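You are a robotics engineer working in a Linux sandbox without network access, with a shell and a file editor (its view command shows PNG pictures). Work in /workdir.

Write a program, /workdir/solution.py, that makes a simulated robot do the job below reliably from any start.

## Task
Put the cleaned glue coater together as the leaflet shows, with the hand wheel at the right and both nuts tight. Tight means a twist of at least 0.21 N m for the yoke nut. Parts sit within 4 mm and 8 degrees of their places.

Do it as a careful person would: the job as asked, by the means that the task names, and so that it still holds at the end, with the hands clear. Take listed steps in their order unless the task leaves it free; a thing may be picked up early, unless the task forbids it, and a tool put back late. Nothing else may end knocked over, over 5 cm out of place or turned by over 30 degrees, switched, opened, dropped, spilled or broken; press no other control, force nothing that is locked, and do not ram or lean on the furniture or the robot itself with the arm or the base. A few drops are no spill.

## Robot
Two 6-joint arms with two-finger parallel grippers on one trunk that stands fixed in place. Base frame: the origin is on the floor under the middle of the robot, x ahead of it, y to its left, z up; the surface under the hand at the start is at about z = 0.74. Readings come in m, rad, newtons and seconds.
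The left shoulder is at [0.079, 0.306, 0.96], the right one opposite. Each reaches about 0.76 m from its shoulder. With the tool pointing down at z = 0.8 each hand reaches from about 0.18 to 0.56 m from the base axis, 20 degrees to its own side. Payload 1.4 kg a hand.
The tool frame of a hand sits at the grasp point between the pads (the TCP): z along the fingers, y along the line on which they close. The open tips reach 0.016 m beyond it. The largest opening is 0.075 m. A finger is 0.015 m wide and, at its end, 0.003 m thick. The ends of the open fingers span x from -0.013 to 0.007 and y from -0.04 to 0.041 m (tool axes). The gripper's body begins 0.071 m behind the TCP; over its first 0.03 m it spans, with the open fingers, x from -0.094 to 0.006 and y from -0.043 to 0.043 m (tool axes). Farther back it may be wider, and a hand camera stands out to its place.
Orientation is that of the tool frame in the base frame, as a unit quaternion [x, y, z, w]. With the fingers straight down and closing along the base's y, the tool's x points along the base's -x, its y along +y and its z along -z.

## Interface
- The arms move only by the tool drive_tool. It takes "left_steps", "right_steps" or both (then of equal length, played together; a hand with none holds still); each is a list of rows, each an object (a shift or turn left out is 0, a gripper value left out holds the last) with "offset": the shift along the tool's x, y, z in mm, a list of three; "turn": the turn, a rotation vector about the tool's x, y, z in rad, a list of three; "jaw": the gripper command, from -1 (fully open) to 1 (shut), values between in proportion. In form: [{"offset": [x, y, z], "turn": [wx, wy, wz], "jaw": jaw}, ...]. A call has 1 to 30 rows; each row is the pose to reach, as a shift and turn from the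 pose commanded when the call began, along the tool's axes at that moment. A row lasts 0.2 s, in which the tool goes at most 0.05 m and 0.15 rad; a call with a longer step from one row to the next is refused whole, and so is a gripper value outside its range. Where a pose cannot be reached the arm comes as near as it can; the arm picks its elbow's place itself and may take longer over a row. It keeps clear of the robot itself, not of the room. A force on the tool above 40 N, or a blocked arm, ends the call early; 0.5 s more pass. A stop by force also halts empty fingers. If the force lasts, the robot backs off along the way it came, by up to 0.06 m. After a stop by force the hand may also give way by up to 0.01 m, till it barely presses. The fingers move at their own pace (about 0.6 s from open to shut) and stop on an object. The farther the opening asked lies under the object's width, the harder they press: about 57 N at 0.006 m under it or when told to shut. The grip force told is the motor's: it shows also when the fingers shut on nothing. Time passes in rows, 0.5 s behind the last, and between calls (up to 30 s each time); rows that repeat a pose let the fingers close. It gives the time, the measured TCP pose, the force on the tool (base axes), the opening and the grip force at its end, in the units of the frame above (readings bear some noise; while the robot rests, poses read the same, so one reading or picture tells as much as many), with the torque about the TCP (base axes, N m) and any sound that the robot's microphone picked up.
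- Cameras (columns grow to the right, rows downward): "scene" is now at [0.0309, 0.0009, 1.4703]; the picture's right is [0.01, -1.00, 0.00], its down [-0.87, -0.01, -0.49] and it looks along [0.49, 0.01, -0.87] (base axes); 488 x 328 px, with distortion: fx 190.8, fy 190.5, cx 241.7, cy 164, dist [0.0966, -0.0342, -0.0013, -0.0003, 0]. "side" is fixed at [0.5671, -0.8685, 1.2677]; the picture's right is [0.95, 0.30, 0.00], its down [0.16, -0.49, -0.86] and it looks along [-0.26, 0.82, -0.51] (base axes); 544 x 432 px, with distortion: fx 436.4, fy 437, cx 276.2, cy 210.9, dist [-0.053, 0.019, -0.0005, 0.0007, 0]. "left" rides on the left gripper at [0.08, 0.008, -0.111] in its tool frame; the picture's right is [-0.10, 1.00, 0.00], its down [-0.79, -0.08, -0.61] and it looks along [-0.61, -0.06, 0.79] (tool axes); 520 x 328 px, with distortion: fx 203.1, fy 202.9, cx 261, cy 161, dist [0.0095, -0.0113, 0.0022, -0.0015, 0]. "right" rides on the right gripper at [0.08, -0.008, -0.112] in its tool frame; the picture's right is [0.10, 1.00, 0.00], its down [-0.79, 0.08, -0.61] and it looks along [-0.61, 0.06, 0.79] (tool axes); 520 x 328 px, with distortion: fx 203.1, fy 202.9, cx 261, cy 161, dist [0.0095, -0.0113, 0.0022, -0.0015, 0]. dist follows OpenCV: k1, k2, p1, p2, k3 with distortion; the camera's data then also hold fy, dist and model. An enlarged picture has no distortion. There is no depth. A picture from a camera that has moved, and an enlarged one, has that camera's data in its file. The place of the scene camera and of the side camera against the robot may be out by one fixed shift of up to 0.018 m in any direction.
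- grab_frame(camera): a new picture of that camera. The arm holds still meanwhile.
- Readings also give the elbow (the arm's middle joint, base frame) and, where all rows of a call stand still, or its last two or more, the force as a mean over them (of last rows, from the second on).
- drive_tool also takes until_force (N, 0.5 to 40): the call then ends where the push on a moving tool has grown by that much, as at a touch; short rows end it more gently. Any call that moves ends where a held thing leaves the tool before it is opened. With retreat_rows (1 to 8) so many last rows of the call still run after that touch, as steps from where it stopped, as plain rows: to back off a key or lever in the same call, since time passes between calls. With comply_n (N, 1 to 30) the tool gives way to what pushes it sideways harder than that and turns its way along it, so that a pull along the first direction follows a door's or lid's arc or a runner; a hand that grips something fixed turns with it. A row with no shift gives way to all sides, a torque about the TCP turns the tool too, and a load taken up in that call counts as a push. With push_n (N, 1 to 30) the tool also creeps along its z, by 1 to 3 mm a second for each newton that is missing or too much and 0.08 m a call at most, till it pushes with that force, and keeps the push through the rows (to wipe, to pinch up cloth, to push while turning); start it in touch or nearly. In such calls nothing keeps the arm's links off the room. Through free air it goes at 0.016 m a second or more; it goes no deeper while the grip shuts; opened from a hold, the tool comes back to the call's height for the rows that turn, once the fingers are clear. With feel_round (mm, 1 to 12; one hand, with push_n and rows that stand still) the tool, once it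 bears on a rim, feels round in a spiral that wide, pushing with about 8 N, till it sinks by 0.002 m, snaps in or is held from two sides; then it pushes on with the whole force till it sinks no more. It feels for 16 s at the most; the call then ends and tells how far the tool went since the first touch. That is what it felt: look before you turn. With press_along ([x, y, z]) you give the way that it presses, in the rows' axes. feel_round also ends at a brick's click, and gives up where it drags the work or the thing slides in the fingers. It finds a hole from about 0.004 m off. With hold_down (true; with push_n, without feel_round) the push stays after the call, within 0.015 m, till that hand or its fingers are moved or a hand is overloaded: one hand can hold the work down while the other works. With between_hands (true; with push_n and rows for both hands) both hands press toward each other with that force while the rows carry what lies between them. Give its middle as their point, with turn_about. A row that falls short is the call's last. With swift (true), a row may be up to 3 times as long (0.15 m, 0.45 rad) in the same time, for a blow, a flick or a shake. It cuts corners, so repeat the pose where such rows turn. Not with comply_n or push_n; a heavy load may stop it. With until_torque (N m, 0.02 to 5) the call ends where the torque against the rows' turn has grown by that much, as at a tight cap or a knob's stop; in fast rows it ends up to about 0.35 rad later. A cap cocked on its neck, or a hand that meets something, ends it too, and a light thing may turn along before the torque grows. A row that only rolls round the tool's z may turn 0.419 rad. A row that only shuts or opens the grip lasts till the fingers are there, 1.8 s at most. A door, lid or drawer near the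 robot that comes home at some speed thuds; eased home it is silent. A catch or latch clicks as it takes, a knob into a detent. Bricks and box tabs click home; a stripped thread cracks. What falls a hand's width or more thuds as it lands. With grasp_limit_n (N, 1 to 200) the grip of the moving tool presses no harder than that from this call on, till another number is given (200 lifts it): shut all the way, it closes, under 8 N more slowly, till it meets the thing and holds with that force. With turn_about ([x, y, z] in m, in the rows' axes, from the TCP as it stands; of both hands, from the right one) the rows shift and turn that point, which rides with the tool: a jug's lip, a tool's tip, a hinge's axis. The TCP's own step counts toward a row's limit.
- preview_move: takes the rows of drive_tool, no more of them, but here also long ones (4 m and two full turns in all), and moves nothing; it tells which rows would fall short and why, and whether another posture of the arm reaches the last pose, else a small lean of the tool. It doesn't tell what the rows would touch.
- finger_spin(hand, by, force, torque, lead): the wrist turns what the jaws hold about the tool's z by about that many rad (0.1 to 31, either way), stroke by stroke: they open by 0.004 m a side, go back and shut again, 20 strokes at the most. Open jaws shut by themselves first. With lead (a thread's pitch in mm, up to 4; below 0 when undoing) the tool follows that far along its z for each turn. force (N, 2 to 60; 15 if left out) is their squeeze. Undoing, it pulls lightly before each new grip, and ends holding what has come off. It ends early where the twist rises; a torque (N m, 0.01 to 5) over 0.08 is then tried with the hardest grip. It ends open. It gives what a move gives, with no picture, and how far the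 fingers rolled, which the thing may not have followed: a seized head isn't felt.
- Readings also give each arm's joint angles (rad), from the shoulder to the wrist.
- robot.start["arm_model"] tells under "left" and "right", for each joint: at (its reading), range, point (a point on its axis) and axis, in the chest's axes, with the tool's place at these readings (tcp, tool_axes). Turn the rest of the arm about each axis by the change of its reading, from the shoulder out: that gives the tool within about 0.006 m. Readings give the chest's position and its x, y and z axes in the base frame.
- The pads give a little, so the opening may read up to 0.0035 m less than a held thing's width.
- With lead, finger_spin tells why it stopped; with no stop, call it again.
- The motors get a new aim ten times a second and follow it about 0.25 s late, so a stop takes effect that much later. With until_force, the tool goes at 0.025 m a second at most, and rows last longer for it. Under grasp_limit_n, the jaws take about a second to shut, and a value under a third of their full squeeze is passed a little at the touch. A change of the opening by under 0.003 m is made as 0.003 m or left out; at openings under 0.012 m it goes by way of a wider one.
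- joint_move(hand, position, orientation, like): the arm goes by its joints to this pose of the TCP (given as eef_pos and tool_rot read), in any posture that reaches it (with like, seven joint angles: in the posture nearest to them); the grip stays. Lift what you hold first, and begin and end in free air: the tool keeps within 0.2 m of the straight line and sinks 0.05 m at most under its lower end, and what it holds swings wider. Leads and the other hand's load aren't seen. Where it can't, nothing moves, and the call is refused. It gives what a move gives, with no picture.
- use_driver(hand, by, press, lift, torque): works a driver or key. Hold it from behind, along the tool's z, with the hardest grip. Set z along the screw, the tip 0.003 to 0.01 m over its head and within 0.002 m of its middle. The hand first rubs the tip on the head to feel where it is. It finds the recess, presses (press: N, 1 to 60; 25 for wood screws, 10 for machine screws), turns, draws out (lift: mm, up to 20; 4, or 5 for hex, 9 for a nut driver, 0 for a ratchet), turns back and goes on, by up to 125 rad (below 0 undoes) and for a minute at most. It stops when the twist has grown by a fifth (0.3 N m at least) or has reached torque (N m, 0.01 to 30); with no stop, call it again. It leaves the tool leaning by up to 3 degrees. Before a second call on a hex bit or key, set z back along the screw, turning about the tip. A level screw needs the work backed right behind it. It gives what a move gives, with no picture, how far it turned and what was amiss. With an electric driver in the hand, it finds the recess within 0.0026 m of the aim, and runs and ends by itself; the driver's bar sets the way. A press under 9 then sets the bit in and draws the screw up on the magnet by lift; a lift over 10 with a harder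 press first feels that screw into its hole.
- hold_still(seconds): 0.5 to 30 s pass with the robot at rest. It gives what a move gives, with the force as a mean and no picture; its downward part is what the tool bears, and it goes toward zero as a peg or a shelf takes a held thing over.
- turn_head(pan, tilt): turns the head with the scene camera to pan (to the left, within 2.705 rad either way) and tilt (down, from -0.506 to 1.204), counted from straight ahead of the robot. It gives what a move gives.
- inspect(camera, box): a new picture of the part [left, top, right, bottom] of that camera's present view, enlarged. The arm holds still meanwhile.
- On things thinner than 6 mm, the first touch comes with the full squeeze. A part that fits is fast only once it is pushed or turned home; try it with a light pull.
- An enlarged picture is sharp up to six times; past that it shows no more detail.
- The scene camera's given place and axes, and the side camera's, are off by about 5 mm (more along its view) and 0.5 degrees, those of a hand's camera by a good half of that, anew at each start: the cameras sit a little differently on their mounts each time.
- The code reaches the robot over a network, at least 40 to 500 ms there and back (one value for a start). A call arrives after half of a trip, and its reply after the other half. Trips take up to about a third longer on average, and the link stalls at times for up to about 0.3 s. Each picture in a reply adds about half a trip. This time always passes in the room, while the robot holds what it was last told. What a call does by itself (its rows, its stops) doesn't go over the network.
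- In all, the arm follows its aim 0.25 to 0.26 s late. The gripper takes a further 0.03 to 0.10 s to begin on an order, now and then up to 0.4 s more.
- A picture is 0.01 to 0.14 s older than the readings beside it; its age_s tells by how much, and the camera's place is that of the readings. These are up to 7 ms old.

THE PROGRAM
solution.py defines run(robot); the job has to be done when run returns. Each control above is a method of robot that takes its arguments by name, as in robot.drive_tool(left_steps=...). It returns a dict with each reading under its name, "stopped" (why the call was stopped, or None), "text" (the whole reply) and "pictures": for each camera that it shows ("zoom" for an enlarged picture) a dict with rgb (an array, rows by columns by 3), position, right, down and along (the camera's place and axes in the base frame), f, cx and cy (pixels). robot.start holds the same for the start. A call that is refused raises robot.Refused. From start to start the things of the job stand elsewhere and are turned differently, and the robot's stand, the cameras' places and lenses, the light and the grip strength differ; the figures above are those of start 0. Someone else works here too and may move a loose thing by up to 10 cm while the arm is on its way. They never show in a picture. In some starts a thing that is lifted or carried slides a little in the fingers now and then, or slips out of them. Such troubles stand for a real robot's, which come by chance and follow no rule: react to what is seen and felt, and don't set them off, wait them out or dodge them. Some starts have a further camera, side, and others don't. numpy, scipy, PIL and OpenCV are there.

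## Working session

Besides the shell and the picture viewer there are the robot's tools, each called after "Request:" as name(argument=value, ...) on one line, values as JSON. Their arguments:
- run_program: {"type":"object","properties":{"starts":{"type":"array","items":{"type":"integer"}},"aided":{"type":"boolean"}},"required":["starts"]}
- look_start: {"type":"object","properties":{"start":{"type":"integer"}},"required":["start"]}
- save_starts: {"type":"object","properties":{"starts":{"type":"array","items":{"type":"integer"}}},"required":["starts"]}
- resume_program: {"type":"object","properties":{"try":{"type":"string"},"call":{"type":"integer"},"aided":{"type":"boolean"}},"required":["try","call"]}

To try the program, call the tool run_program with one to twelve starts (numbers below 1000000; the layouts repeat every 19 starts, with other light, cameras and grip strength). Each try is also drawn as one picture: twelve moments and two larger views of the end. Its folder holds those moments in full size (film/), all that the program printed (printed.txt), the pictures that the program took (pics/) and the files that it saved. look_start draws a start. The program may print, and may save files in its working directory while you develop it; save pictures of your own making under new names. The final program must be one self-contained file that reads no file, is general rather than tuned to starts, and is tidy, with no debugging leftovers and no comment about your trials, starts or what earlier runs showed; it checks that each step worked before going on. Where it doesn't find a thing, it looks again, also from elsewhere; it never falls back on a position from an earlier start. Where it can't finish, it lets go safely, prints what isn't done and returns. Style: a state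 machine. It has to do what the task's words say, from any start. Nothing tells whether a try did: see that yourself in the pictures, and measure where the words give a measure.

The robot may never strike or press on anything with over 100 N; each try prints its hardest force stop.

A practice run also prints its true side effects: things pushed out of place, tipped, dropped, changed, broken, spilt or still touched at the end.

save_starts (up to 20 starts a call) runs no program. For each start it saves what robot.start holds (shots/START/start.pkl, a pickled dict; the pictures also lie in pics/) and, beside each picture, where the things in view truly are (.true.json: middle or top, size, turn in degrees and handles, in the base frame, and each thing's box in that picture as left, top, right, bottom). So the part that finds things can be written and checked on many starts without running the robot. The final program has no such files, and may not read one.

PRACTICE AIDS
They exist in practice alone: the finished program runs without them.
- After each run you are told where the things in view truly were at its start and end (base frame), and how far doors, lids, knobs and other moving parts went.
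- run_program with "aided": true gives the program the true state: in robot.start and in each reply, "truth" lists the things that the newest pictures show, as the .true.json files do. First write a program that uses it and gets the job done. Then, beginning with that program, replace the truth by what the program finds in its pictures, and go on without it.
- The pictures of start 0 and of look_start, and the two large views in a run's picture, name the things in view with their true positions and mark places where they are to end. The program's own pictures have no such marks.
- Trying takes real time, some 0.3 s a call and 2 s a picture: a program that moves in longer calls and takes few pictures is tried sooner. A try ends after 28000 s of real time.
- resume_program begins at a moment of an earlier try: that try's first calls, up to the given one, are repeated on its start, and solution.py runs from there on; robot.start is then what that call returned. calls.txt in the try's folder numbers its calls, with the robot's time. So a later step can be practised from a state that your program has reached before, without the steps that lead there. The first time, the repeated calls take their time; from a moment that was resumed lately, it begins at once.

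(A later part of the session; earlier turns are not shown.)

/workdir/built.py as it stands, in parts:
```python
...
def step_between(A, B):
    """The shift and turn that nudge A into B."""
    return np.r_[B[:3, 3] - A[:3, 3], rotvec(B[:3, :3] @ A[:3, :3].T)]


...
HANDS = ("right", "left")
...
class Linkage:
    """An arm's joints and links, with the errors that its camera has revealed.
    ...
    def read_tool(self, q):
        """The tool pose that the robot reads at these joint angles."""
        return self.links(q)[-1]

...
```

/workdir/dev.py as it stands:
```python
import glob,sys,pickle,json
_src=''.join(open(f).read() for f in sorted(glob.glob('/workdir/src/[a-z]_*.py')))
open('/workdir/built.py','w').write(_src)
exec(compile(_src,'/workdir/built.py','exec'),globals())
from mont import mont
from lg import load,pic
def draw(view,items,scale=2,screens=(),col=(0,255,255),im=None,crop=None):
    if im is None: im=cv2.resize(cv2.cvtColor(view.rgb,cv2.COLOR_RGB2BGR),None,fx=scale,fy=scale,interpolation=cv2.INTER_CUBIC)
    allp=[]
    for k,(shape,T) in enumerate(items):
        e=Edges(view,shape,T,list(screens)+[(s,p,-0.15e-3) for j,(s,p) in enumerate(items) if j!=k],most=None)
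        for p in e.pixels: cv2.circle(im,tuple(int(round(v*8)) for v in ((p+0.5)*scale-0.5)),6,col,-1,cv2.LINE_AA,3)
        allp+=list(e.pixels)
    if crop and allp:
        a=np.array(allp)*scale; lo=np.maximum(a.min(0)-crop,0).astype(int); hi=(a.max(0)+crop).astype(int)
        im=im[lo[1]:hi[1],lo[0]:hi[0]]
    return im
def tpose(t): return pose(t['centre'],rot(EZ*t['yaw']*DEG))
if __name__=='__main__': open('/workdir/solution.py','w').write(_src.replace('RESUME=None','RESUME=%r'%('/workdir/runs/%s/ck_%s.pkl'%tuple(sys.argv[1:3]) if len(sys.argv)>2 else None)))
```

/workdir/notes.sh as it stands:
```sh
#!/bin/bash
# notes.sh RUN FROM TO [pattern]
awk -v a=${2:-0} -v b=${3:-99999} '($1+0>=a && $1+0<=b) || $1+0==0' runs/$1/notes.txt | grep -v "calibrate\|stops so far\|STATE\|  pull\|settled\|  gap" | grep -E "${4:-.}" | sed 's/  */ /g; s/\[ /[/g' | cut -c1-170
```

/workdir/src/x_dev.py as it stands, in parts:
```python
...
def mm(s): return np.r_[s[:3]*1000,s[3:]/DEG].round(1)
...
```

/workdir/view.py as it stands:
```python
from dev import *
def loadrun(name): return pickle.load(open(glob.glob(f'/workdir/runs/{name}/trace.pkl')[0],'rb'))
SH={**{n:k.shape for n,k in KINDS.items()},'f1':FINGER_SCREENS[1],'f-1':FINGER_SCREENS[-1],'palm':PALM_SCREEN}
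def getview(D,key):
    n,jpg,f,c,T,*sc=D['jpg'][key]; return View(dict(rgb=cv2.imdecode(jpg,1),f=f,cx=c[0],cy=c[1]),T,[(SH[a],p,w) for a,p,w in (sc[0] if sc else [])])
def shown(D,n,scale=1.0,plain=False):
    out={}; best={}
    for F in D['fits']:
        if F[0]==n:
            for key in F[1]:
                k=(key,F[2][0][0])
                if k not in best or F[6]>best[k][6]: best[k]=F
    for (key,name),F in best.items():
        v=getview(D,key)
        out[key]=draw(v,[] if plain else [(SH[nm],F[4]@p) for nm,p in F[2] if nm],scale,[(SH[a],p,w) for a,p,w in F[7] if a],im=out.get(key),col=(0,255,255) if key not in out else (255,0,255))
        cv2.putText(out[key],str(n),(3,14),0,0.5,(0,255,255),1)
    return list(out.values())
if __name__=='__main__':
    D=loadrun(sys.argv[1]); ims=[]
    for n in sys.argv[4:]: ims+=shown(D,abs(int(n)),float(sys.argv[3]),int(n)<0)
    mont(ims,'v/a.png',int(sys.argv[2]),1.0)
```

View /workdir/v/a.png

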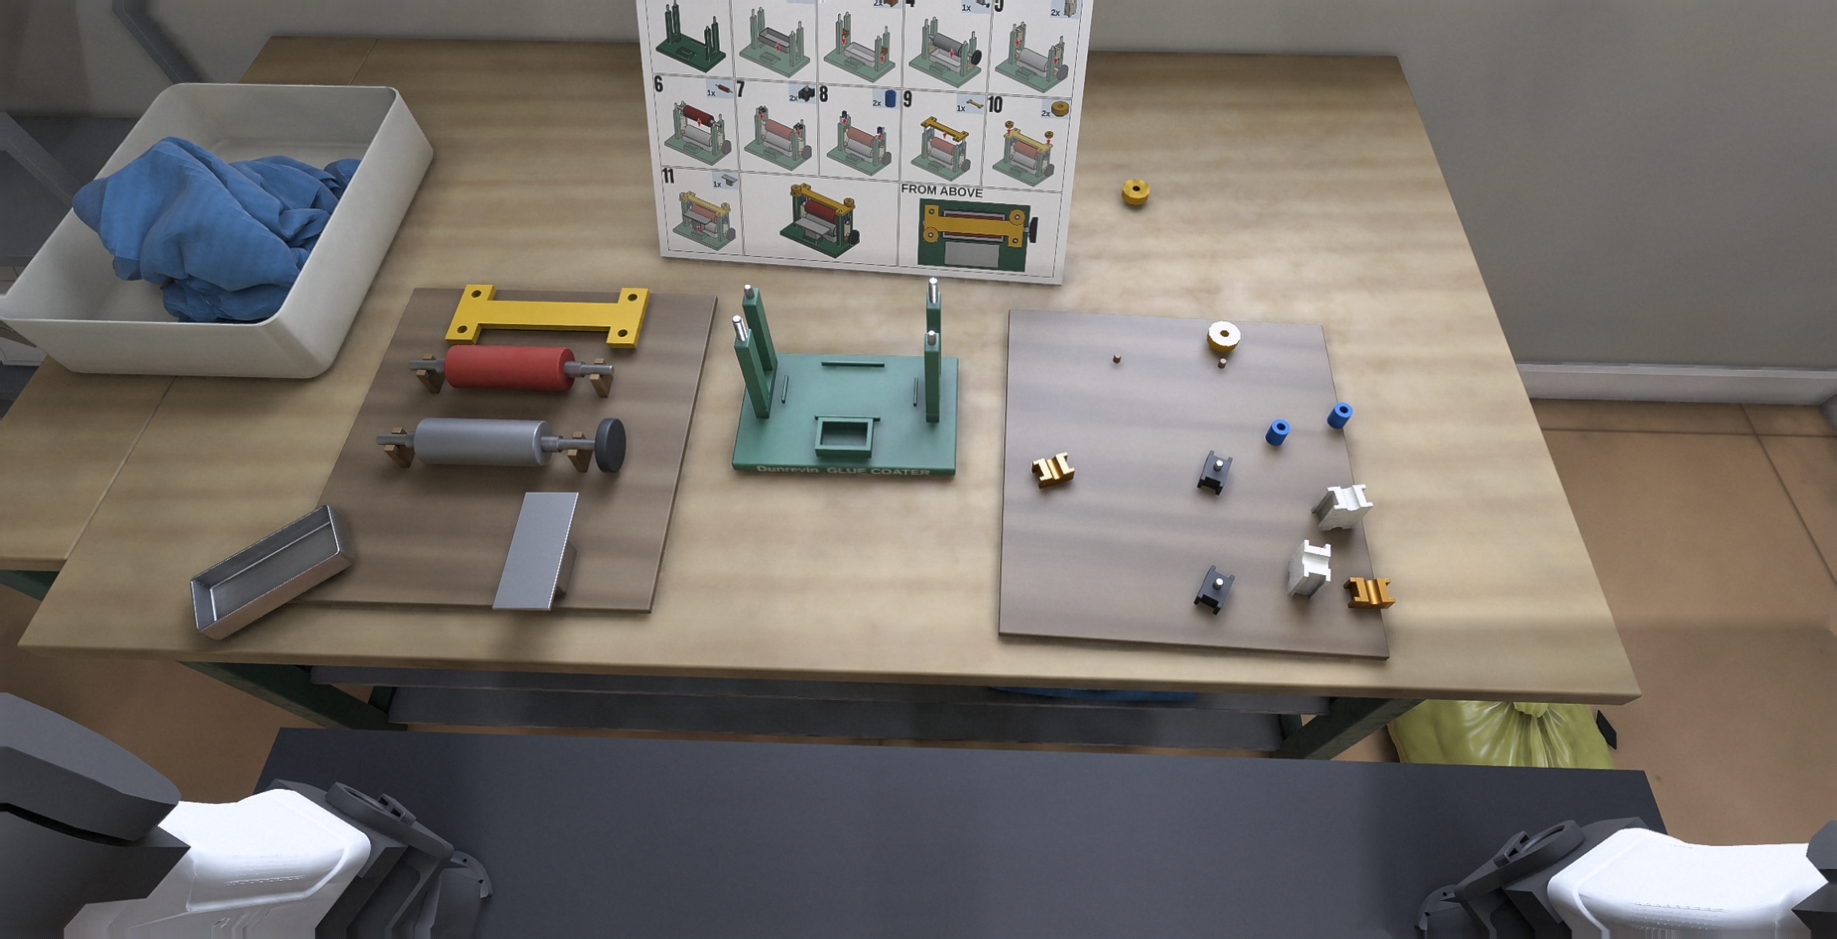

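```bash
cd /workdir; grep "0.546" runs/025_start1/notes.txt | head -3;  ./notes.sh 025_start18 190 545
```

```text
18   candidate middle bearing 0.65 0.63 0.06 0.03 [0.546 0.199 0.773]
18 found middle bearing 0.65 [0.546 0.199 0.773]
190 TRUE lower bearing [78. 1. 36.] 0.0 0
190 PLAN lower bearing 2 right 20.0 -7.15 51.43 40.0
192 take lower bearing 0.63 [1. -0.5 0.6 1.9 1.4 -0. ]
197 grip 0.72 1122.11 [1.8 -0.4 -3.5 1. 2.3 -0.2]
200 grip 0.8 1236.11 [0.3 0.2 -0.3 -0.6 -0. 0.1]
201 set down [3.3 0.2 4.1 0.6 -0.8 -0.1]
204 PLAN lower bearing 1 right 20.0 -3.89 35.0 55.34
207 take lower bearing 0.7 [-0.5 -8.3 -2.4 -8.5 0.7 -0.3]
207 PLAN lower bearing 1 right 20.0 -4.14 38.29 60.34
209 take lower bearing 0.66 [-0.4 2.7 0.3 1.3 5.6 -0.6]
215 grip 0.71 1327.81 [1. -0.4 -4. 0.6 -8. -0.6]
218 grip 0.79 1216.46 [-1.1 0.2 1.7 0.3 0.1 0.1]
219 frame 0.73 [0.1 2. -1.2 0.3 0.2 -0.2]
221 grip 0.71 990.04 [0.5 0. -0.5 -0.3 0.2 -0.2]
222 frame 0.58 [-0. -0.4 -0.6 0.1 -0. 0.1]
227 peck [0. 0.] [-0.273 -0.266 3.488] [0.185 0.934 -7.366]
229 grip 0.72 697.3 [0.7 -0.1 -0.8 0.3 -0.2 0.2]
230 frame 0.61 [-0.2 -0.3 0.5 -0.3 -0.2 0. ]
230 depth [-0.248 1.07 -5.675] [0.3 -0.1 -0.4]
231 down 30.0 [0.82 0.852 29.1 ]
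238 frame 0.66 [-0.1 0.5 -0.4 0.1 0.1 -0. ]
241 frame 0.62 [-2.6 2.4 -1.5 0.2 0.4 0.2]
241 CHECK lower bearing 0.41 1330.1 [-0.4 -0.1 0.5 0.1 0.2 0.1] 0.24
244 frame 0.66 [1.2 0.9 1.1 -0.2 0.1 -0. ]
244 CHECK lower bearing 0.34 2167.85 [-0.4 -0.1 0.5 0.1 0.2 0.1] 0.23
244 TROUBLE the lower bearing does not show in its seat
245 TRUE lower bearing [78. 1. 36.] 0.0 0
245 TRUE lower bearing [-78. 0. 36.] -180.0 180
263 follow frame 0.64 [-0.7 1. -0.2 0.1 0.2 -0. ]
263 forget sleeve 0.0 [0.327 -0.405 0.75 ]
263 candidate sleeve 1.19 0.87 0.68 0.05 [0.306 -0.321 0.75 ]
263 found sleeve 1.19 [0.306 -0.321 0.75 ]
263 PLAN lower bearing 1 right 20.0 -7.43 30.34 30.34
268 frame 0.68 [-0. 1.1 -1.2 -0. 0. -0.1]
268 take lower bearing 0.53 [-0.2 0.7 1. 0.8 -0.7 -0.3]
272 grip 0.5 1078.97 [0.8 -0.2 1.2 -0.5 0.9 -0.6]
274 grip 0.49 903.34 [-0.1 -0. 0.3 -0. -0.1 -0. ]
275 frame 0.64 [1. -0.3 0.9 0.1 -0. -0.1]
277 grip 0.47 893.26 [0.1 0. -0.3 0.1 -0.1 -0.1]
278 frame 0.67 [0.1 0.2 0.2 -0.1 0.1 -0.1]
283 peck [0. 0.] [-0.08 0.443 3.935] [-1.841 4.665 -0.306]
291 catch [3. -3.] [-1.125 2.25 ] [-4.97 6.369 -1.138]
293 grip 0.5 918.87 [0.3 0.1 -0.3 0.2 0.7 0.3]
294 frame 0.63 [-0.1 -0.3 -0.4 0. -0. 0.1]
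297 peck [0.061 0.697] [-0.592 0.464 3.533] [-0.407 3.434 1.15 ]
305 catch [3. 3.] [1.125 2.25 ] [-6.466 -1.86 -0.493]
307 grip 0.51 965.63 [-0.1 0. -0. 0.2 -0.3 0.3]
308 frame 0.66 [0. -0. 0.1 -0.1 0.1 -0.2]
313 peck [-1.379 0.244] [-1.915 -0.981 6.458] [-2.66 5.466 -0.377]
321 catch [-3. -3.] [-1.125 -2.25 ] [-0.332 1.307 -1.251]
323 grip 0.48 907.69 [-0.1 -0.1 0.1 -0.6 -0.3 -0.6]
324 frame 0.62 [-0.1 -0.2 -0.3 -0. -0. 0.2]
329 peck [-0.364 -1.352] [0.925 -2.655 2.021] [-0.764 2.751 0.365]
337 catch [-3. 3.] [2.7 -5.4] [1.099 1.754 -0.626]
339 grip 0.5 906.9 [-0. 0. -0.1 0. -0.4 0.1]
340 frame 0.65 [0.2 0.4 1.8 0.1 -0.1 -0. ]
345 peck [1.315 -0.481] [1.131 0.702 5.479] [1.725 0.694 -1.315]
353 catch [-3. -3.] [-2.7 -5.4] [1.61 0.579 -1.114]
355 grip 0.49 907.5 [-0.1 0. 0.1 0.1 0.6 0.1]
356 frame 0.67 [0.1 -0. 0.1 0.1 0. -0.1]
361 peck [0.594 1.268] [0.411 0.108 4.294] [-1.248 2.83 -2.56 ]
363 grip 0.49 913.32 [0.3 0.1 -0.3 0.4 0.7 0.2]
364 frame 0.65 [-0.3 -0.1 -1.3 -0.2 -0. 0.1]
364 depth [1.3 4.461 2.08 ] [0.9 -2. -0.1]
372 catch [3. 3.] [1.125 2.25 ] [-2.978 -0.553 -17.014]
374 grip 0.38 678.77 [0.1 -0.1 -0.2 -0.1 0.4 0. ]
375 frame 0.68 [-0.4 0.5 0.3 0.2 -0. 0.1]
375 depth [0.519 -0.031 -17.311] [0.4 -0.2 0.2]
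376 down 30.0 [-2.647 -0.923 32.246]
384 frame 0.66 [-1.4 0.8 -2.1 -0. 0.2 -0. ]
387 frame 0.63 [-2.4 2.6 -1.2 0.1 0.1 0.2]
387 CHECK lower bearing 0.4 1374.93 [0. -0.3 0.5 -0.9 0. -0.6] 0.31
390 frame 0.66 [0.9 1. 1.3 -0.2 0.1 -0. ]
390 CHECK lower bearing 0.33 2244.51 [0. -0.3 0.4 -0.2 0.2 -0.6] 0.18
390 TROUBLE the lower bearing does not show in its seat
391 TRUE lower bearing [78. 1. 36.] 0.0 0
391 TRUE lower bearing [-77. -0. 36.] 179.0 180
409 follow frame 0.64 [-0.7 1. -0.2 0.1 0.2 0. ]
409 PLAN lower bearing 1 right 20.0 -7.43 30.34 30.34
414 frame 0.67 [0. 1.1 -1.3 -0. 0. -0.1]
414 take lower bearing 0.49 [-0.4 0.2 0.9 0.6 -0.6 -1. ]
421 grip 0.49 1096.01 [2.1 -0.3 0.1 0.3 0.5 -0.6]
423 grip 0.48 917.94 [0.2 -0. -0.1 -0.2 0.3 -0. ]
424 frame 0.63 [0.3 0.4 0.9 0.2 -0. -0.1]
425 STOPPED stopped in row 3 (right hand): the force on the tool passed its limit at 40 N (the readings are from after the stop); the commanded pose is now the measured o
425 TROUBLE the right arm was stopped: stopped in row 3 (right hand): the force on the tool passed its limit at 40 N (the readings are from after the stop); the commanded
429 grip 0.47 907.75 [-0.1 0. 0. 0. -0.3 0. ]
433 grip 0.49 996.57 [-0. 0. 0.5 0.2 2.2 0.3]
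434 set down [-2.7 -0.1 1.9 0.9 0.2 -0. ]
453 follow frame 0.63 [-0.7 1. -0.2 0.1 0.2 -0. ]
453 forget lower bearing 0.24 [0.397 -0.36 0.757]
453 candidate lower bearing 1.07 0.66 0.82 0.0 [0.399 -0.366 0.757]
453 found lower bearing 1.07 [0.399 -0.366 0.757]
453 PLAN lower bearing 2 right 20.0 -7.04 39.88 50.0
455 take lower bearing 0.81 [0.4 4.3 2.1 0.8 0.1 -0.3]
460 grip 0.74 651.95 [0.7 -0.2 0.7 0.6 -0.6 -0.5]
462 grip 0.62 607.94 [-0.6 -0.1 0.1 0.2 -3.6 0.3]
463 set down [-0.8 -0.1 0.4 -0.8 -0. -0.2]
466 PLAN lower bearing 1 right 20.0 -4.02 30.0 60.34
468 take lower bearing 0.76 [4.1 1.2 2.6 3.5 -0. 0.7]
472 grip 0.69 1074.93 [1.9 0.2 1.7 -0.8 -1.3 -0.7]
475 grip 0.63 1047.26 [0.1 -0.6 -1.2 1.1 -1.3 0.9]
476 frame 0.65 [0.7 0.7 -2.2 -0.2 -0.1 -0.4]
478 grip 0.67 740.86 [0.1 -0.1 0.5 0.7 -1. 0.2]
479 frame 0.57 [0.1 0.1 -0.5 0.2 0. -0. ]
484 peck [0. 0.] [-1.169 -0.025 6.106] [-2.548 2.646 0.968]
492 catch [3. 3.] [1.125 2.25 ] [-4.516 0.259 0.026]
494 grip 0.67 643.7 [0. -0. 0.1 0.3 0.5 -0.1]
495 frame 0.58 [-0.1 0.2 0.4 0.1 0.1 -0.1]
497 peck [0.061 0.697] [0.664 0.728 3.397] [-2.475 2.839 -0.266]
505 catch [-3. -3.] [-1.125 -2.25 ] [2.024 2.731 -1.53 ]
507 grip 0.67 631.94 [-0.1 -0. -0.6 -0.5 0.5 0.2]
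508 frame 0.57 [-0.3 0. 2.8 -0. 0.1 0.3]
513 peck [-1.379 0.244] [2.266 -0.349 -1.222] [-3.117 2.738 -3.271]
515 grip 0.74 567.45 [0. 0. 0.7 0.4 -0.4 -0.2]
516 frame 0.65 [-1. 1.7 -1.7 -0. -0.1 0.1]
516 depth [-2.479 5.37 0.307] [0.2 -1. -0.5]
524 catch [3. -3.] [-1.125 2.25 ] [1.327 -0.831 -13.024]
526 grip 0.64 513.93 [-0.6 -0. 0.8 0.5 0.1 0.6]
527 frame 0.63 [-0.8 -0.5 0. 0.2 0.2 0.4]
527 depth [-0.229 1.252 -12.011] [-1.1 -0.5 -1.3]
528 down 30.0 [2.364 2.092 27.923]
535 frame 0.68 [-0.1 0.4 -0.2 0.1 0.1 -0.1]
539 frame 0.69 [-1.8 2.7 -1.1 -0.2 -0.3 -0.1]
539 CHECK lower bearing 0.78 1392.28 [-0.1 0.1 0.5 0. -0. 1.8] 0.26
540 TRUE lower bearing [78. 1. 36.] 0.0 0
540 TRUE lower bearing [-78. 0. 36.] 2.0 0
540 PLAN steel roller 1 left 40.0 -3.29 14.17 9.99
545 take steel roller 0.65 [-1.2 -3.4 2.8 0.4 -0.3 0.1]
```

```bash
cd /workdir; OMP_NUM_THREADS=1 python3 view.py 025_start18 3 0.9 192 200 207 209 215 218 221 229 241; sed -n 95,296p src/b_parts.py
```

```text
            rounded.append(box(72 * s, 84 * s, 12.2 * t, 32 * t, 28.2, POST_TOP))
            radius, top = (3.85, STUD_TOP) if s == t else (3.55, 136)
            sharp.append(lathe(((POST_TOP, radius), (top - 2, radius), (top, 2.5)),
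                               (POST_X * s, STUD_Y * t), 20))
        sharp += [box(-30, 30, 30 * s, 31.5 * s, 14.5, 18.7), box(60.5 * s, 61.8 * s, -14.5, 14.5, 14.5, 18.7),
                  box(20.3 * s, 24.5 * s, SOCKET_Y - 16.6, SOCKET_Y + 16.6, 14.5, SOCKET_TOP),
                  box(-20.3, 20.3, SOCKET_Y + 12.4 * s, SOCKET_Y + 16.6 * s, 14.5, SOCKET_TOP)]
    return Shape(rounded + sharp, spacing=2, rounding=[1.8] * len(rounded) + [0] * len(sharp))


def grooved(solid_z, groove_z, radius=5.4):
    """A bearing's body between two levels, with a half-round groove at the second."""
    a = np.linspace(-np.pi / 2, np.pi / 2, 7)
    y, z = radius * np.sin(a), groove_z + np.sign(solid_z - groove_z) * radius * np.cos(a)
    return [box(-10, 10, radius * s, 11.7 * s, solid_z, groove_z) for s in SIDES] + [
        np.array([(x, y[k], level) for x in (-10, 10) for k in (i, i + 1) for level in (solid_z, z[k])])
        for i in range(6)]


def flanges(z0, z1):
    return [box(6.65 * s, 10 * s, 11.7 * t, 16 * t, z0, z1) for s in SIDES for t in SIDES]


def roller(half, right_end):
    return ([shaft(-half, half, 20, 48), shaft(-94, -67.1, 5, 20), shaft(67.1, right_end, 5, 20)]
            + [shaft(half * s, 67.1 * s, 7.35, 20) for s in SIDES])


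def trough_shape():
    def outline(inset, z):
        bend = (55.2, 24.5) + ring(3.3 - inset, 8)[:3]
        flat = np.vstack([bend, bend[::-1] * (-1, 1), -bend, bend[::-1] * (1, -1)])
        return np.c_[flat, np.full(len(flat), z)]

    loops = [outline(inset, z) for inset in (0, 1.25) for z in (-9.6, 11)]
    walls = [np.vstack([loop[[k - 1, k]] for loop in loops]) for k in range(12)]
    return Shape([np.vstack([outline(0, -10.6), loops[0]])] + walls, spacing=2)


def yoke_shape():
    holes = [(rim(4.4, 4 * u, (POST_X * s, STUD_Y * t)), u * EZ) for s in SIDES for t in SIDES for u in SIDES]
    ends = [box(64.7 * s, 91 * s, -34, 34, -4, 4) for s in SIDES]
    return Shape([box(-64.7, 64.7, -14.2, 14.2, -4, 4)] + ends, holes)


def turns(axis, count):
    return [turn(axis, 2 * np.pi * k / count) for k in range(count)]


def with_flip(alike, axis):
    return alike + [S @ turn(axis, np.pi) for S in alike]


class Hold:
    """Two opposite faces that the fingers can close on (mm).

    anchors lie midway between the faces; depths say how far along the fingers
    an anchor may lie; cants are the angles by which the fingers may be askew
    about the part's x.
    """

    def __init__(self, axis, width, anchors, depths, worth=0.0, area=110, cants=(0,), spare=9):
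        self.axis, self.width, self.anchors = axis, width * MM, np.array(anchors, float) * MM
        self.depths, self.worth, self.area = np.array(depths) * MM, worth, area * MM ** 2
        self.cants, self.spare = np.array(cants) * DEG, spare * MM


class Kind:
    """A sort of part: its shape, its symmetry, how it may be held and how it may lie.

    colour gives its tones against those of a mat, and how far they may differ; raised
    is how high its stands hold it (mm).
    """

    def __init__(self, name, shape, alike, holds, downs=(), mass=0.03, colour=None, raised=0):
        self.name, self.shape, self.alike, self.holds = name, shape, np.array(alike), holds
        self.mass, self.colour, self.raised = mass, colour, raised * MM
        self.axis = unit(rotvec(self.alike[1])).round() if len(alike) > 30 else None
        self.rests = [pose(R=swing(down, -EZ)) for down in [-EZ, *downs]]
        self.stances = []
        for T in (spin @ rest for rest in self.rests for spin in turns(EZ, 36)):
            if all(angle_between(self.nearest(T, other), other) > 6 * DEG for other in self.stances):
                self.stances.append(T)
        self.cloud = shape.skin(4 * MM)
        self._grips = None

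    @property
    def grips(self):
        if self._grips is None:
            self._grips = Grips(self)
        return self._grips

    def lowest(self, T):
        return float(apply(T, self.shape.corners)[:, 2].min())

    def nearest(self, T, other):
        """Of the poses that look like T, the one turned most like the other."""
        return max(T @ self.alike, key=lambda A: np.sum(A[:3, :3] * other[:3, :3]))


def along_x(reach, step, y=0, z=0):
    return [(x, y, z) for x in range(-reach, reach + 1, step)]


def bearing_holds(levels, height, middle=0):
    depths = (4, 9, 12, 15, 18)
    return [Hold(EX, 20, [(0, y, z) for z in levels for y in (-6, 0, 6)], depths, area=150),
            Hold(EY, 32, [(8.3 * s, 0, z) for z in levels for s in SIDES], (6, 9, 12, 14), -0.8, 80),
            Hold(EZ, height, [(0, 11 * s, middle) for s in SIDES], (4, 9, 13), -0.4, 100)]


FRAME = Kind("frame", frame_shape(), [np.eye(4)],
             [Hold(EX, 49, [(0, SOCKET_Y, 22.3)], (10, 12, 14), area=150),
              Hold(EX, 12, [(POST_X * s, 23 * t, 40) for s in SIDES for t in SIDES], (4, 9), area=200)], mass=0)
TROUGH = Kind("trough", trough_shape(), turns(EZ, 2),
              [Hold(EY, 55.6, along_x(45, 9, z=4), (7, 11), area=160),
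               Hold(EY, 1.5, along_x(30, 15, 27.2, 5), (9, 12), -0.4, 140),
               Hold(EX, 1.5, [(57.9, 0, 5)], (9, 12), -0.6, 140)], [EZ], 0.1, (-0.27, -0.12, -0.15, 0.35, 0.09, 0.12))
LOWER = Kind("lower bearing", Shape(grooved(-8, 8) + flanges(-8, 8), spacing=1), turns(EZ, 2),
             bearing_holds([0], 16), [EZ, EX, EY], 0.06, (-0.2, 0.26, 0.52, 0.55, 0.17, 0.26))
MIDDLE = Kind("middle bearing", Shape(grooved(0, 21) + grooved(0, -21) + flanges(-21, 21), spacing=1),
              with_flip(turns(EZ, 2), EX), bearing_holds([0, 12], 42), [EX, EY],
              colour=(0.3, -0.1, -0.09, 0.4, 0.07, 0.09))
UPPER = Kind("upper bearing", Shape(grooved(3.4, -12.5) + flanges(-12.5, 3.4)
                                    + [lathe(((3.4, 3.5), (10.4, 3.5), (12.5, 2.55)), sides=20)], spacing=1),
             turns(EZ, 2), bearing_holds([-4.5], 16, -4.5), [EX, EY, (0, 0.58, 0.81), (0.81, 0, 0.58)],
             colour=(-0.6, -0.15, -0.2, 0.42, 0.08, 0.1))
SLEEVE = Kind("sleeve", Shape([lathe(((-10, 8), (10, 8)))], [(rim(3.9, 10 * s), s * EZ) for s in SIDES], 1),
              with_flip(turns(EZ, 36), EX),
              [Hold(EY, 16, [(0, 0, z) for z in (-4, 0, 4)], (2, 6, 9, 12), area=90, spare=7),
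               Hold(EZ, 20, [(0, 0, 0)], (6, 10), -0.6, 80)], [EX], 0.01, (-0.35, -0.72, -0.88, 0.5, 0.22, 0.24))
NUT = Kind("nut", Shape([lathe(((-2.1, 15), (8, 15)), sides=12), lathe(((-8, 8.3), (-2.1, 8.3)), sides=24)],
                        [(rim(4.2, 8 * s), s * EZ) for s in SIDES], 1), turns(EZ, 36),
           [Hold(EY, 29.4, [(0, 0, 3)], (4, 7, 10, 12), area=50)], [EZ, (0.67, 0, -0.74)], 0.06,
           (0.15, 0.09, 0.55, 0.6, 0.17, 0.38))
STEEL = Kind("steel roller", Shape(roller(52.3, 106) + [shaft(106, 116, 23.6, 48)], spacing=2), turns(EX, 36),
             [Hold(EY, 40, along_x(40, 10), (10,), area=80, spare=10)], mass=0.5,
             colour=(-0.2, -0.13, -0.17, 0.35, 0.08, 0.1), raised=4.4)
RUBBER = Kind("rubber roller", Shape(roller(53.7, 94), spacing=2), with_flip(turns(EX, 36), EZ),
              [Hold(EY, 40, along_x(40, 10), (4, 9), spare=10)], mass=0.25,
              colour=(-0.4, 0.85, 0.3, 0.4, 0.3, 0.2), raised=8)
YOKE = Kind("yoke", yoke_shape(), with_flip(turns(EZ, 2), EX),
            [Hold(EY, 28.4, along_x(40, 20), (8, 11, 14), area=100, cants=(-24, -16, -8, 0, 8, 16, 24)),
             Hold(EX, 26.3, [(77.85, 25, 0)], (8, 11, 14), -0.8, 90)], mass=0.15,
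            colour=(0, 0.15, 0.92, 0.4, 0.1, 0.2), raised=8)
FEED = Kind("feed table", Shape([box(-50, 50, -22, 22, 21.1, 24.5), box(-19.8, 19.8, -11.8, 11.8, -24.5, 21.1)],
                                spacing=2), turns(EZ, 2),
            [Hold(EY, 44, along_x(30, 15, z=22.8), (3, 7, 10), -0.2, 50, (-16, -8, 0, 8, 16)),
             Hold(EX, 39.6, [(0, 0, z) for z in (-12, -3, 6, 13)], (6, 11), area=150),
             Hold(EY, 23.6, [(8, 0, z) for z in (-12, -3, 6)], (6, 11), area=150),
             Hold(EZ, 3.4, [(38, -14, 22.8), (38, 14, 22.8), (38, 0, 22.8)], (6,), -0.8, 150)],
            [EZ, (0.835, 0, -0.55), (0, 0.976, -0.218)], 0.1, (0.15, -0.14, -0.17, 0.35, 0.08, 0.11))
LARGE_PARTS, SMALL_PARTS = (RUBBER, YOKE, STEEL, TROUGH, FEED), (SLEEVE, MIDDLE, UPPER, NUT, LOWER)
FORKS = Shape([box(73 * s, 83 * s, -14, 14, -28, 6) for s in SIDES], spacing=4).skin(4 * MM)
STANDS = {STEEL: FORKS, RUBBER: FORKS, YOKE: Shape([box(-60, 60, -8, 8, -12, -4)], spacing=4).skin(4 * MM)}


class Grips:
    """All ways to hold a kind of part: tool poses in the part's axes, and their worth."""

    def __init__(self, kind):
        found = [self._on(kind, hold) for hold in kind.holds]
        G, width, spare, worth = (np.concatenate(column) for column in zip(*found))
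        probe = np.sin(np.arange(16.0)).reshape(4, 4) * (1, 1, 1, 30)
        marks = np.einsum("sij,njk,ik->sn", kind.alike, G, probe).min(0)
        keep = np.unique(marks.round(6), return_index=True)[1]
        keep = keep[gripper_clearance(G[keep], width[keep] + 8 * MM, kind.cloud) > 2.4 * MM]
        self.G, self.width, self.worth = G[keep], width[keep], worth[keep]
        self.opening = np.minimum(self.width + 2 * spare[keep], WIDEST)

    @staticmethod
    def _on(kind, hold):
        u, v = np.roll(hold.axis, 1), np.roll(hold.axis, 2)
        steps = np.arange(-26, 26.1, 1.3) * MM
        a = np.arange(72)[:, None] * 5 * DEG
        rows = []
        for anchor, sign, cant in itertools.product(hold.anchors, SIDES, hold.cants):
            face = anchor + (steps[:, None, None] * u + steps[:, None] * v).reshape(-1, 3)
            for side in SIDES:
                face = face[kind.shape.clearance(face + side * (hold.width / 2 - 0.6 * MM) * hold.axis) <= 0]
            z = np.cos(a) * u + np.sin(a) * v
            y = np.tile(sign * hold.axis, (len(z), 1))
            axes = np.stack([np.cross(y, z), y, z], 2)
            sunk = hold.width / 2 * abs(np.tan(cant))
            for depth in hold.depths:
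                local = (face - anchor) @ axes + (-1.5 * MM, 0, depth)
                behind = TIP - local[..., 2]
                pad = ((behind > 0.5 * MM) & (behind < 28 * MM) & (local[..., 0] < 5.5 * MM)
                       & (local[..., 0] > -6 * MM - 0.73 * behind))
                count = pad.sum(1)
                middle = (pad @ face) / np.maximum(count, 1)[:, None]
                lever = np.linalg.norm(np.cross(middle, hold.axis), axis=1)
                cover = np.minimum(count * (1.3 * MM) ** 2 / hold.area, 1)
                worth = (hold.worth - 2 * (1 - cover) - lever * (10 + 60 * kind.mass)
                         - (0.3 + 1.5 * abs(cant)) * (cant != 0))
                G = np.tile(np.eye(4), (len(z), 1, 1))
                G[:, :3, :3] = rot(cant * EX) @ axes
                G[:, :3, 3] = anchor - G[:, :3, :3] @ (-1.5 * MM, 0, depth - sunk)
                good = (cover > 0.45) & ((cant == 0) | (np.abs(z[:, 0]) < 0.8))
                rows.append((G[good], worth[good]))
        G, worth = (np.concatenate(column) for column in zip(*rows))
        return G, np.full(len(G), hold.width), np.full(len(G), hold.spare), worth
```

View /workdir/v/a.png

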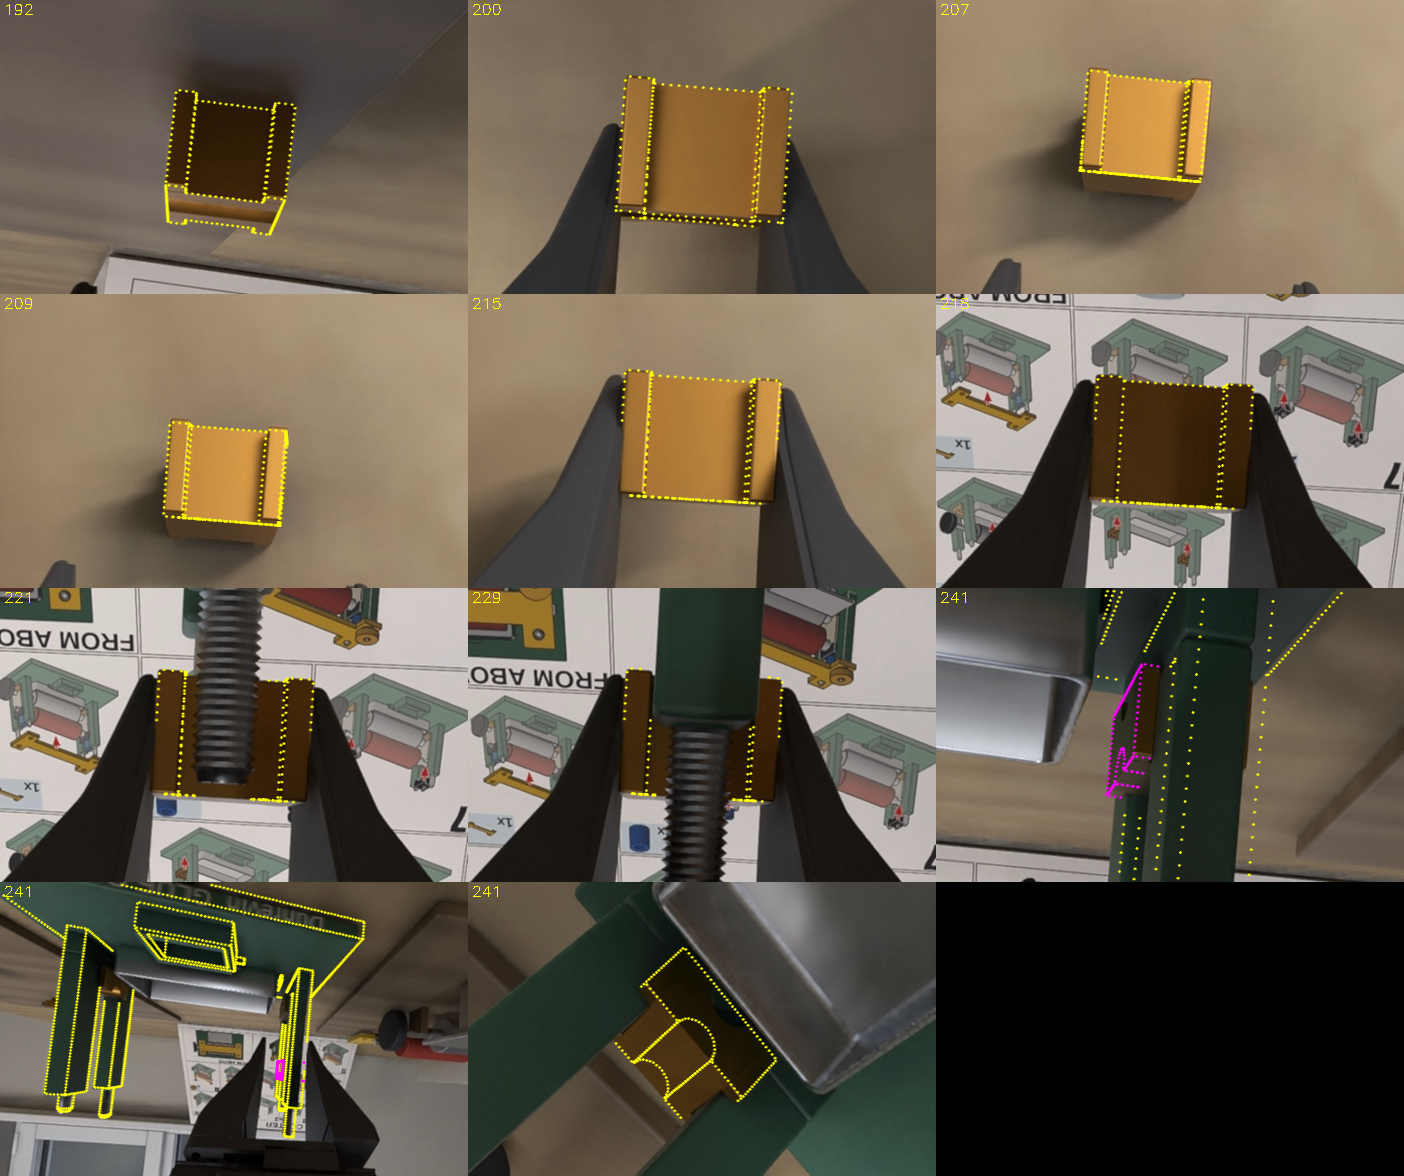

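```bash
cd /workdir; ./notes.sh 025_start11 386 424; echo; ./notes.sh 025_start21 165 183; ./notes.sh 025_start21 605 620; echo; ./notes.sh 025_start27 930 1020 | grep -v turn; cat > fol.py <<'E'
from view import *
D=loadrun(sys.argv[1]); a,b=int(sys.argv[2]),int(sys.argv[3])
L={h:Linkage(h) for h in HANDS}
for n,hand,q0,path,aim,q,lag,held,y,free,push in D['follow']:
    if a<=n<=b: print(n,hand,len(path),held,'free' if free else 'push','end',L[hand].read_tool(q)[:3,3],'miss',mm(step_between(L[hand].read_tool(path[-1]),L[hand].read_tool(q))),'dq',((q-path[-1])*1000).round(0))
off=0
for k,(name,kw,r) in enumerate(D['trace']):
    if a<=k+1<=b+1 and name!='inspect':
        h='left' if 'left_steps' in kw or kw.get('hand')=='left' else 'right'
        print(k+1,name,h,len(kw.get(h+'_steps',[])),np.round(r[h+'_eef_pos'],3),np.round(r[h+'_force'],0),np.round(r[h+'_joint angles'],2),r[h+'_finger_gap'],r['stopped'])
E
OMP_NUM_THREADS=1 python3 fol.py 025_start11 392 398; OMP_NUM_THREADS=1 python3 fol.py 025_start21 165 167;  OMP_NUM_THREADS=1 python3 fol.py 025_start21 611 615; OMP_NUM_THREADS=1 python3 fol.py 025_start18 421 425;  OMP_NUM_THREADS=1 python3 fol.py 025_start27 977 982
```

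```text
386 TRUE rubber roller [-1. -1. 85.] -180.0 0
386 PLAN upper bearing 1 right 20.0 -3.59 10.15 10.1
389 take upper bearing 0.77 [0.4 -1.7 -1.9 -0.5 0.2 -0.7]
393 grip 0.71 1035.9 [1.1 0.2 -1.1 -0.4 0.7 -0.1]
396 grip 0.67 902.66 [0. -0. -0. 0.1 0.2 0.2]
397 frame 0.73 [0.4 3.8 0. 0.6 -0.2 0.1]
398 TROUBLE something is in the right arm's way
401 grip 0.67 902.98 [-0. 0. 0. -0. 0.1 -0.1]
403 grip 0.68 963.13 [0.1 -0. -0.1 0.2 0. 0.1]
404 set down [-0.4 -2.2 -1.7 -0.2 0.1 -0.6]
423 follow frame 0.69 [0.4 -0.3 -0.1 -0.1 0.2 0.2]
423 PLAN upper bearing 1 left 20.0 -3.98 20.0 19.91

165 TRUE lower bearing [77. -0. 36.] -1.0 0
165 PLAN lower bearing 3 right 16.0 -9.97 5.29 5.0
167 TROUBLE something is in the right arm's way
182 follow frame 0.71 [-0.6 1.2 -0.5 0. -0.1 0.2]
182 PLAN lower bearing 3 right 16.0 -10.66 5.29 5.0
605 TRUE spring sleeve [78. -1. 111.] 170.0 0
605 PLAN sleeve 1 right 16.0 -4.83 35.33 35.23
607 take sleeve 0.97 [-1.1 1.6 0.5 -0.1 -0. -0. ]
614 grip 0.87 372.69 [-2.5 0.1 -2.4 -0.1 0.3 0.1]
615 TROUBLE something is in the right arm's way
618 grip 0.85 324.11 [0. -0.1 -0.1 0. -0.2 -0. ]
618 TROUBLE there is no place to set the sleeve down

930 peck [0.061 0.697] [2.085 2.435 1.834] [-1.396 -2.275 -2.334]
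936 peck [0.639 -0.833] [0.608 -1.016 3.373] [-1.566 -3.792 -2.145]
938 grip 0.6 976.57 [-0.1 0. 0.1 0.2 0.1 0. ]
939 frame 0.74 [0.2 -0.1 0.6 0. -0.1 -0. ]
944 peck [-1.379 0.244] [-1.049 -0.112 3.494] [-2.682 -3.371 -2.736]
946 grip 0.62 992.64 [-0.1 -0. 0.1 0.1 0.1 0.1]
947 frame 0.71 [0.8 0.1 -0.6 0.2 -0.2 0. ]
947 depth [-0.319 -4.086 0.297] [0.4 -1.2 0.1]
951 peck [1.181 0.751] [1.172 0.978 3.7 ] [0.303 -1.811 -3.457]
953 grip 0.62 975.91 [-0. 0. 0.1 0.6 0.1 0.4]
954 frame 0.73 [0.4 -0.2 0.4 0.1 -0.1 -0. ]
954 depth [0.947 -2.586 0.23 ] [0.5 -1.5 -0.6]
956 grip 0.6 975.77 [0. -0. -0. 0.1 0. 0.2]
957 frame 0.74 [0.3 -1.3 -1.2 0. 0. -0.2]
964 catch [2. 2.] [-8. 8.] [0.751 0.443 -11.275]
966 grip 0.58 970.04 [-0.3 0.2 -0.1 -1.2 0.3 -0.2]
967 frame 0.73 [-1. -0.8 1.7 -0.4 -0.1 -0.6]
967 depth [0.034 0.378 -10.076] [0.1 0.2 1.5]
973 frame 0.8 [1. 2.5 1.4 0.1 0.4 -0.2]
976 frame 0.72 [-0.7 -4. -0.7 -0.1 0.2 -0.4]
976 CHECK nut 0.68 2041.71 [0.5 0.1 7.9 -0.2 0.6 -15.2] 0.15
977 TRUE yoke nut [77. 22. 139.] 174.0 0
977 TRUE yoke nut [-78. -22. 147.] -174.0 0
977 STROKES 0 13 30.19
980 frame 0.82 [-1.2 1.5 -0.4 0.3 0.2 -0.3]
980 nut 0.58 7.76
982 TROUBLE something is in the right arm's way
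1000 follow frame 0.67 [-1.8 -1.9 -0.7 -0.2 0.2 -0.2]
1000 STROKES 0 12 30.22
1003 frame 0.85 [0.9 -1. -0.1 0.5 0.2 -0.5]
1003 nut 0.62 7.83
1018 frame 0.79 [8.3 5.4 3.2 -0.4 0. 0. ]
1018 nut 0.49 7.03
1019 TROUBLE something is in the right arm's way
393 right 29 upper bearing free end [0.311 0.08  0.923] miss [ 0.3  0.6 -2.  -0.1  0.2 -1.1] dq [-1.  8. -5. -1.  0. 17.]
398 right 1 upper bearing push end [0.312 0.078 0.916] miss [ 0.7  0.4 -0.4  0.1 -0.2 -0. ] dq [-0.  0.  2. -5.  2.  0.]
392 drive_tool right 5 [ 0.416 -0.247  0.804] [ 0. -0. -1.] [0.12 0.5  0.   1.91 0.65 1.76 1.23] 0.0194 None
394 drive_tool right 30 [ 0.377 -0.036  0.968] [-2. -2. -2.] [0.69 0.6  0.   1.07 1.32 1.59 0.08] 0.0194 None
395 drive_tool right 17 [0.31  0.08  0.923] [ 2.  2. -0.] [ 1.01  0.72  0.    1.05  1.18  1.49 -0.55] 0.0194 None
398 drive_tool right 4 [0.311 0.077 0.916] [0. 2. 6.] [ 1.    0.68  0.    1.14  1.1   1.49 -0.56] 0.0194 None
399 drive_tool right 2 [0.312 0.078 0.916] [1. 1. 0.] [ 1.    0.68  0.    1.15  1.1   1.49 -0.56] 0.0194 None
167 right 1 None push end [ 0.453 -0.104  0.837] miss [ 0.2 -0.3  0.4 -0.1 -0.   0. ] dq [ 0.  0. -2.  2.  2. -0.]
612 right 4 sleeve free end [ 0.504 -0.268  0.793] miss [ 0.   0.3 -1.7 -0.1  0.1  0. ] dq [ 1.  6. -2. -1.  2.  0.]
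615 right 1 sleeve push end [0.4   0.113 0.916] miss [ 0.  -0.1  0.  -0.1  0.   0.1] dq [ 0.  0.  0. -0.  0. -2.]
611 drive_tool right 2 [ 0.506 -0.268  0.765] [ 1.  0. -0.] [0.17 0.69 0.   1.86 0.13 1.96 0.57] 0.0298 None
612 drive_tool right 3 [ 0.505 -0.268  0.765] [1. 0. 1.] [0.17 0.69 0.   1.87 0.13 1.97 0.56] 0.0132 None
613 drive_tool right 5 [ 0.505 -0.267  0.793] [ 0. -0. -1.] [0.17 0.62 0.   1.84 0.23 1.97 0.56] 0.0132 None
615 drive_tool right 25 [0.4   0.113 0.916] [1. 2. 1.] [0.98 0.9  0.   0.82 1.07 2.09 0.89] 0.0132 None
616 drive_tool right 2 [0.399 0.113 0.916] [2. 1. 0.] [0.98 0.9  0.   0.82 1.07 2.09 0.89] 0.0132 None
421 right 7 lower bearing free end [0.424 0.121 0.908] miss [-2.7 -1.8 -6.1 -0.9  1.1 -0.1] dq [  1.  14. -11.  22.  -8.   5.]
425 right 1 lower bearing push end [0.426 0.119 0.896] miss [ 1.2 -0.   0.2  0.2 -0.1 -0.1] dq [-2.  0.  0. -4.  0.  0.]
422 drive_tool right 8 [0.424 0.121 0.908] [-2. -4. -1.] [ 1.05  0.98  0.    0.83  1.14  2.   -1.91] 0.0195 None
425 drive_tool right 4 [0.424 0.118 0.895] [-0.  0.  1.] [ 1.05  0.98  0.    0.87  1.1   2.   -1.91] 0.0195 stopped in row 3 (right hand): the force on the tool passed its limit at 40 N (the readings are from after the stop); the commanded pose is now the measured one
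426 joint_move right 0 [0.425 0.118 0.895] [1. 2. 1.] [ 1.05  0.98  0.    0.87  1.1   2.   -1.91] 0.0195 None
977 right 15 None free end [ 0.539 -0.011  0.952] miss [ 0.5 -0.6  0.   0.1  0.1  0. ] dq [-2.  1. -1.  0. -4. -1.]
980 right 6 None free end [ 0.556 -0.     0.916] miss [ 1.6 -1.3 -1.5  0.2 -0.  -0.1] dq [-4.  1.  5. -9. -3. -1.]
982 right 1 None push end [0.574 0.001 0.942] miss [ 2.6  0.8  5.6  0.2 -0.9  0.2] dq [  0.   9. -35.  13.   2.  -5.]Traceback (most recent call last):
  File "/workdir/fol.py", line 10, in <module>
    print(k+1,name,h,len(kw.get(h+'_steps',[])),np.round(r[h+'_eef_pos'],3),np.round(r[h+'_force'],0),np.round(r[h+'_joint angles'],2),r[h+'_finger_gap'],r['stopped'])
                                                         ~^^^^^^^^^^^^^^
KeyError: 'right_eef_pos'
Traceback (most recent call last):
  File "/workdir/fol.py", line 10, in <module>
    print(k+1,name,h,len(kw.get(h+'_steps',[])),np.round(r[h+'_eef_pos'],3),np.round(r[h+'_force'],0),np.round(r[h+'_joint angles'],2),r[h+'_finger_gap'],r['stopped'])
                                                         ~^^^^^^^^^^^^^^
KeyError: 'right_eef_pos'
```

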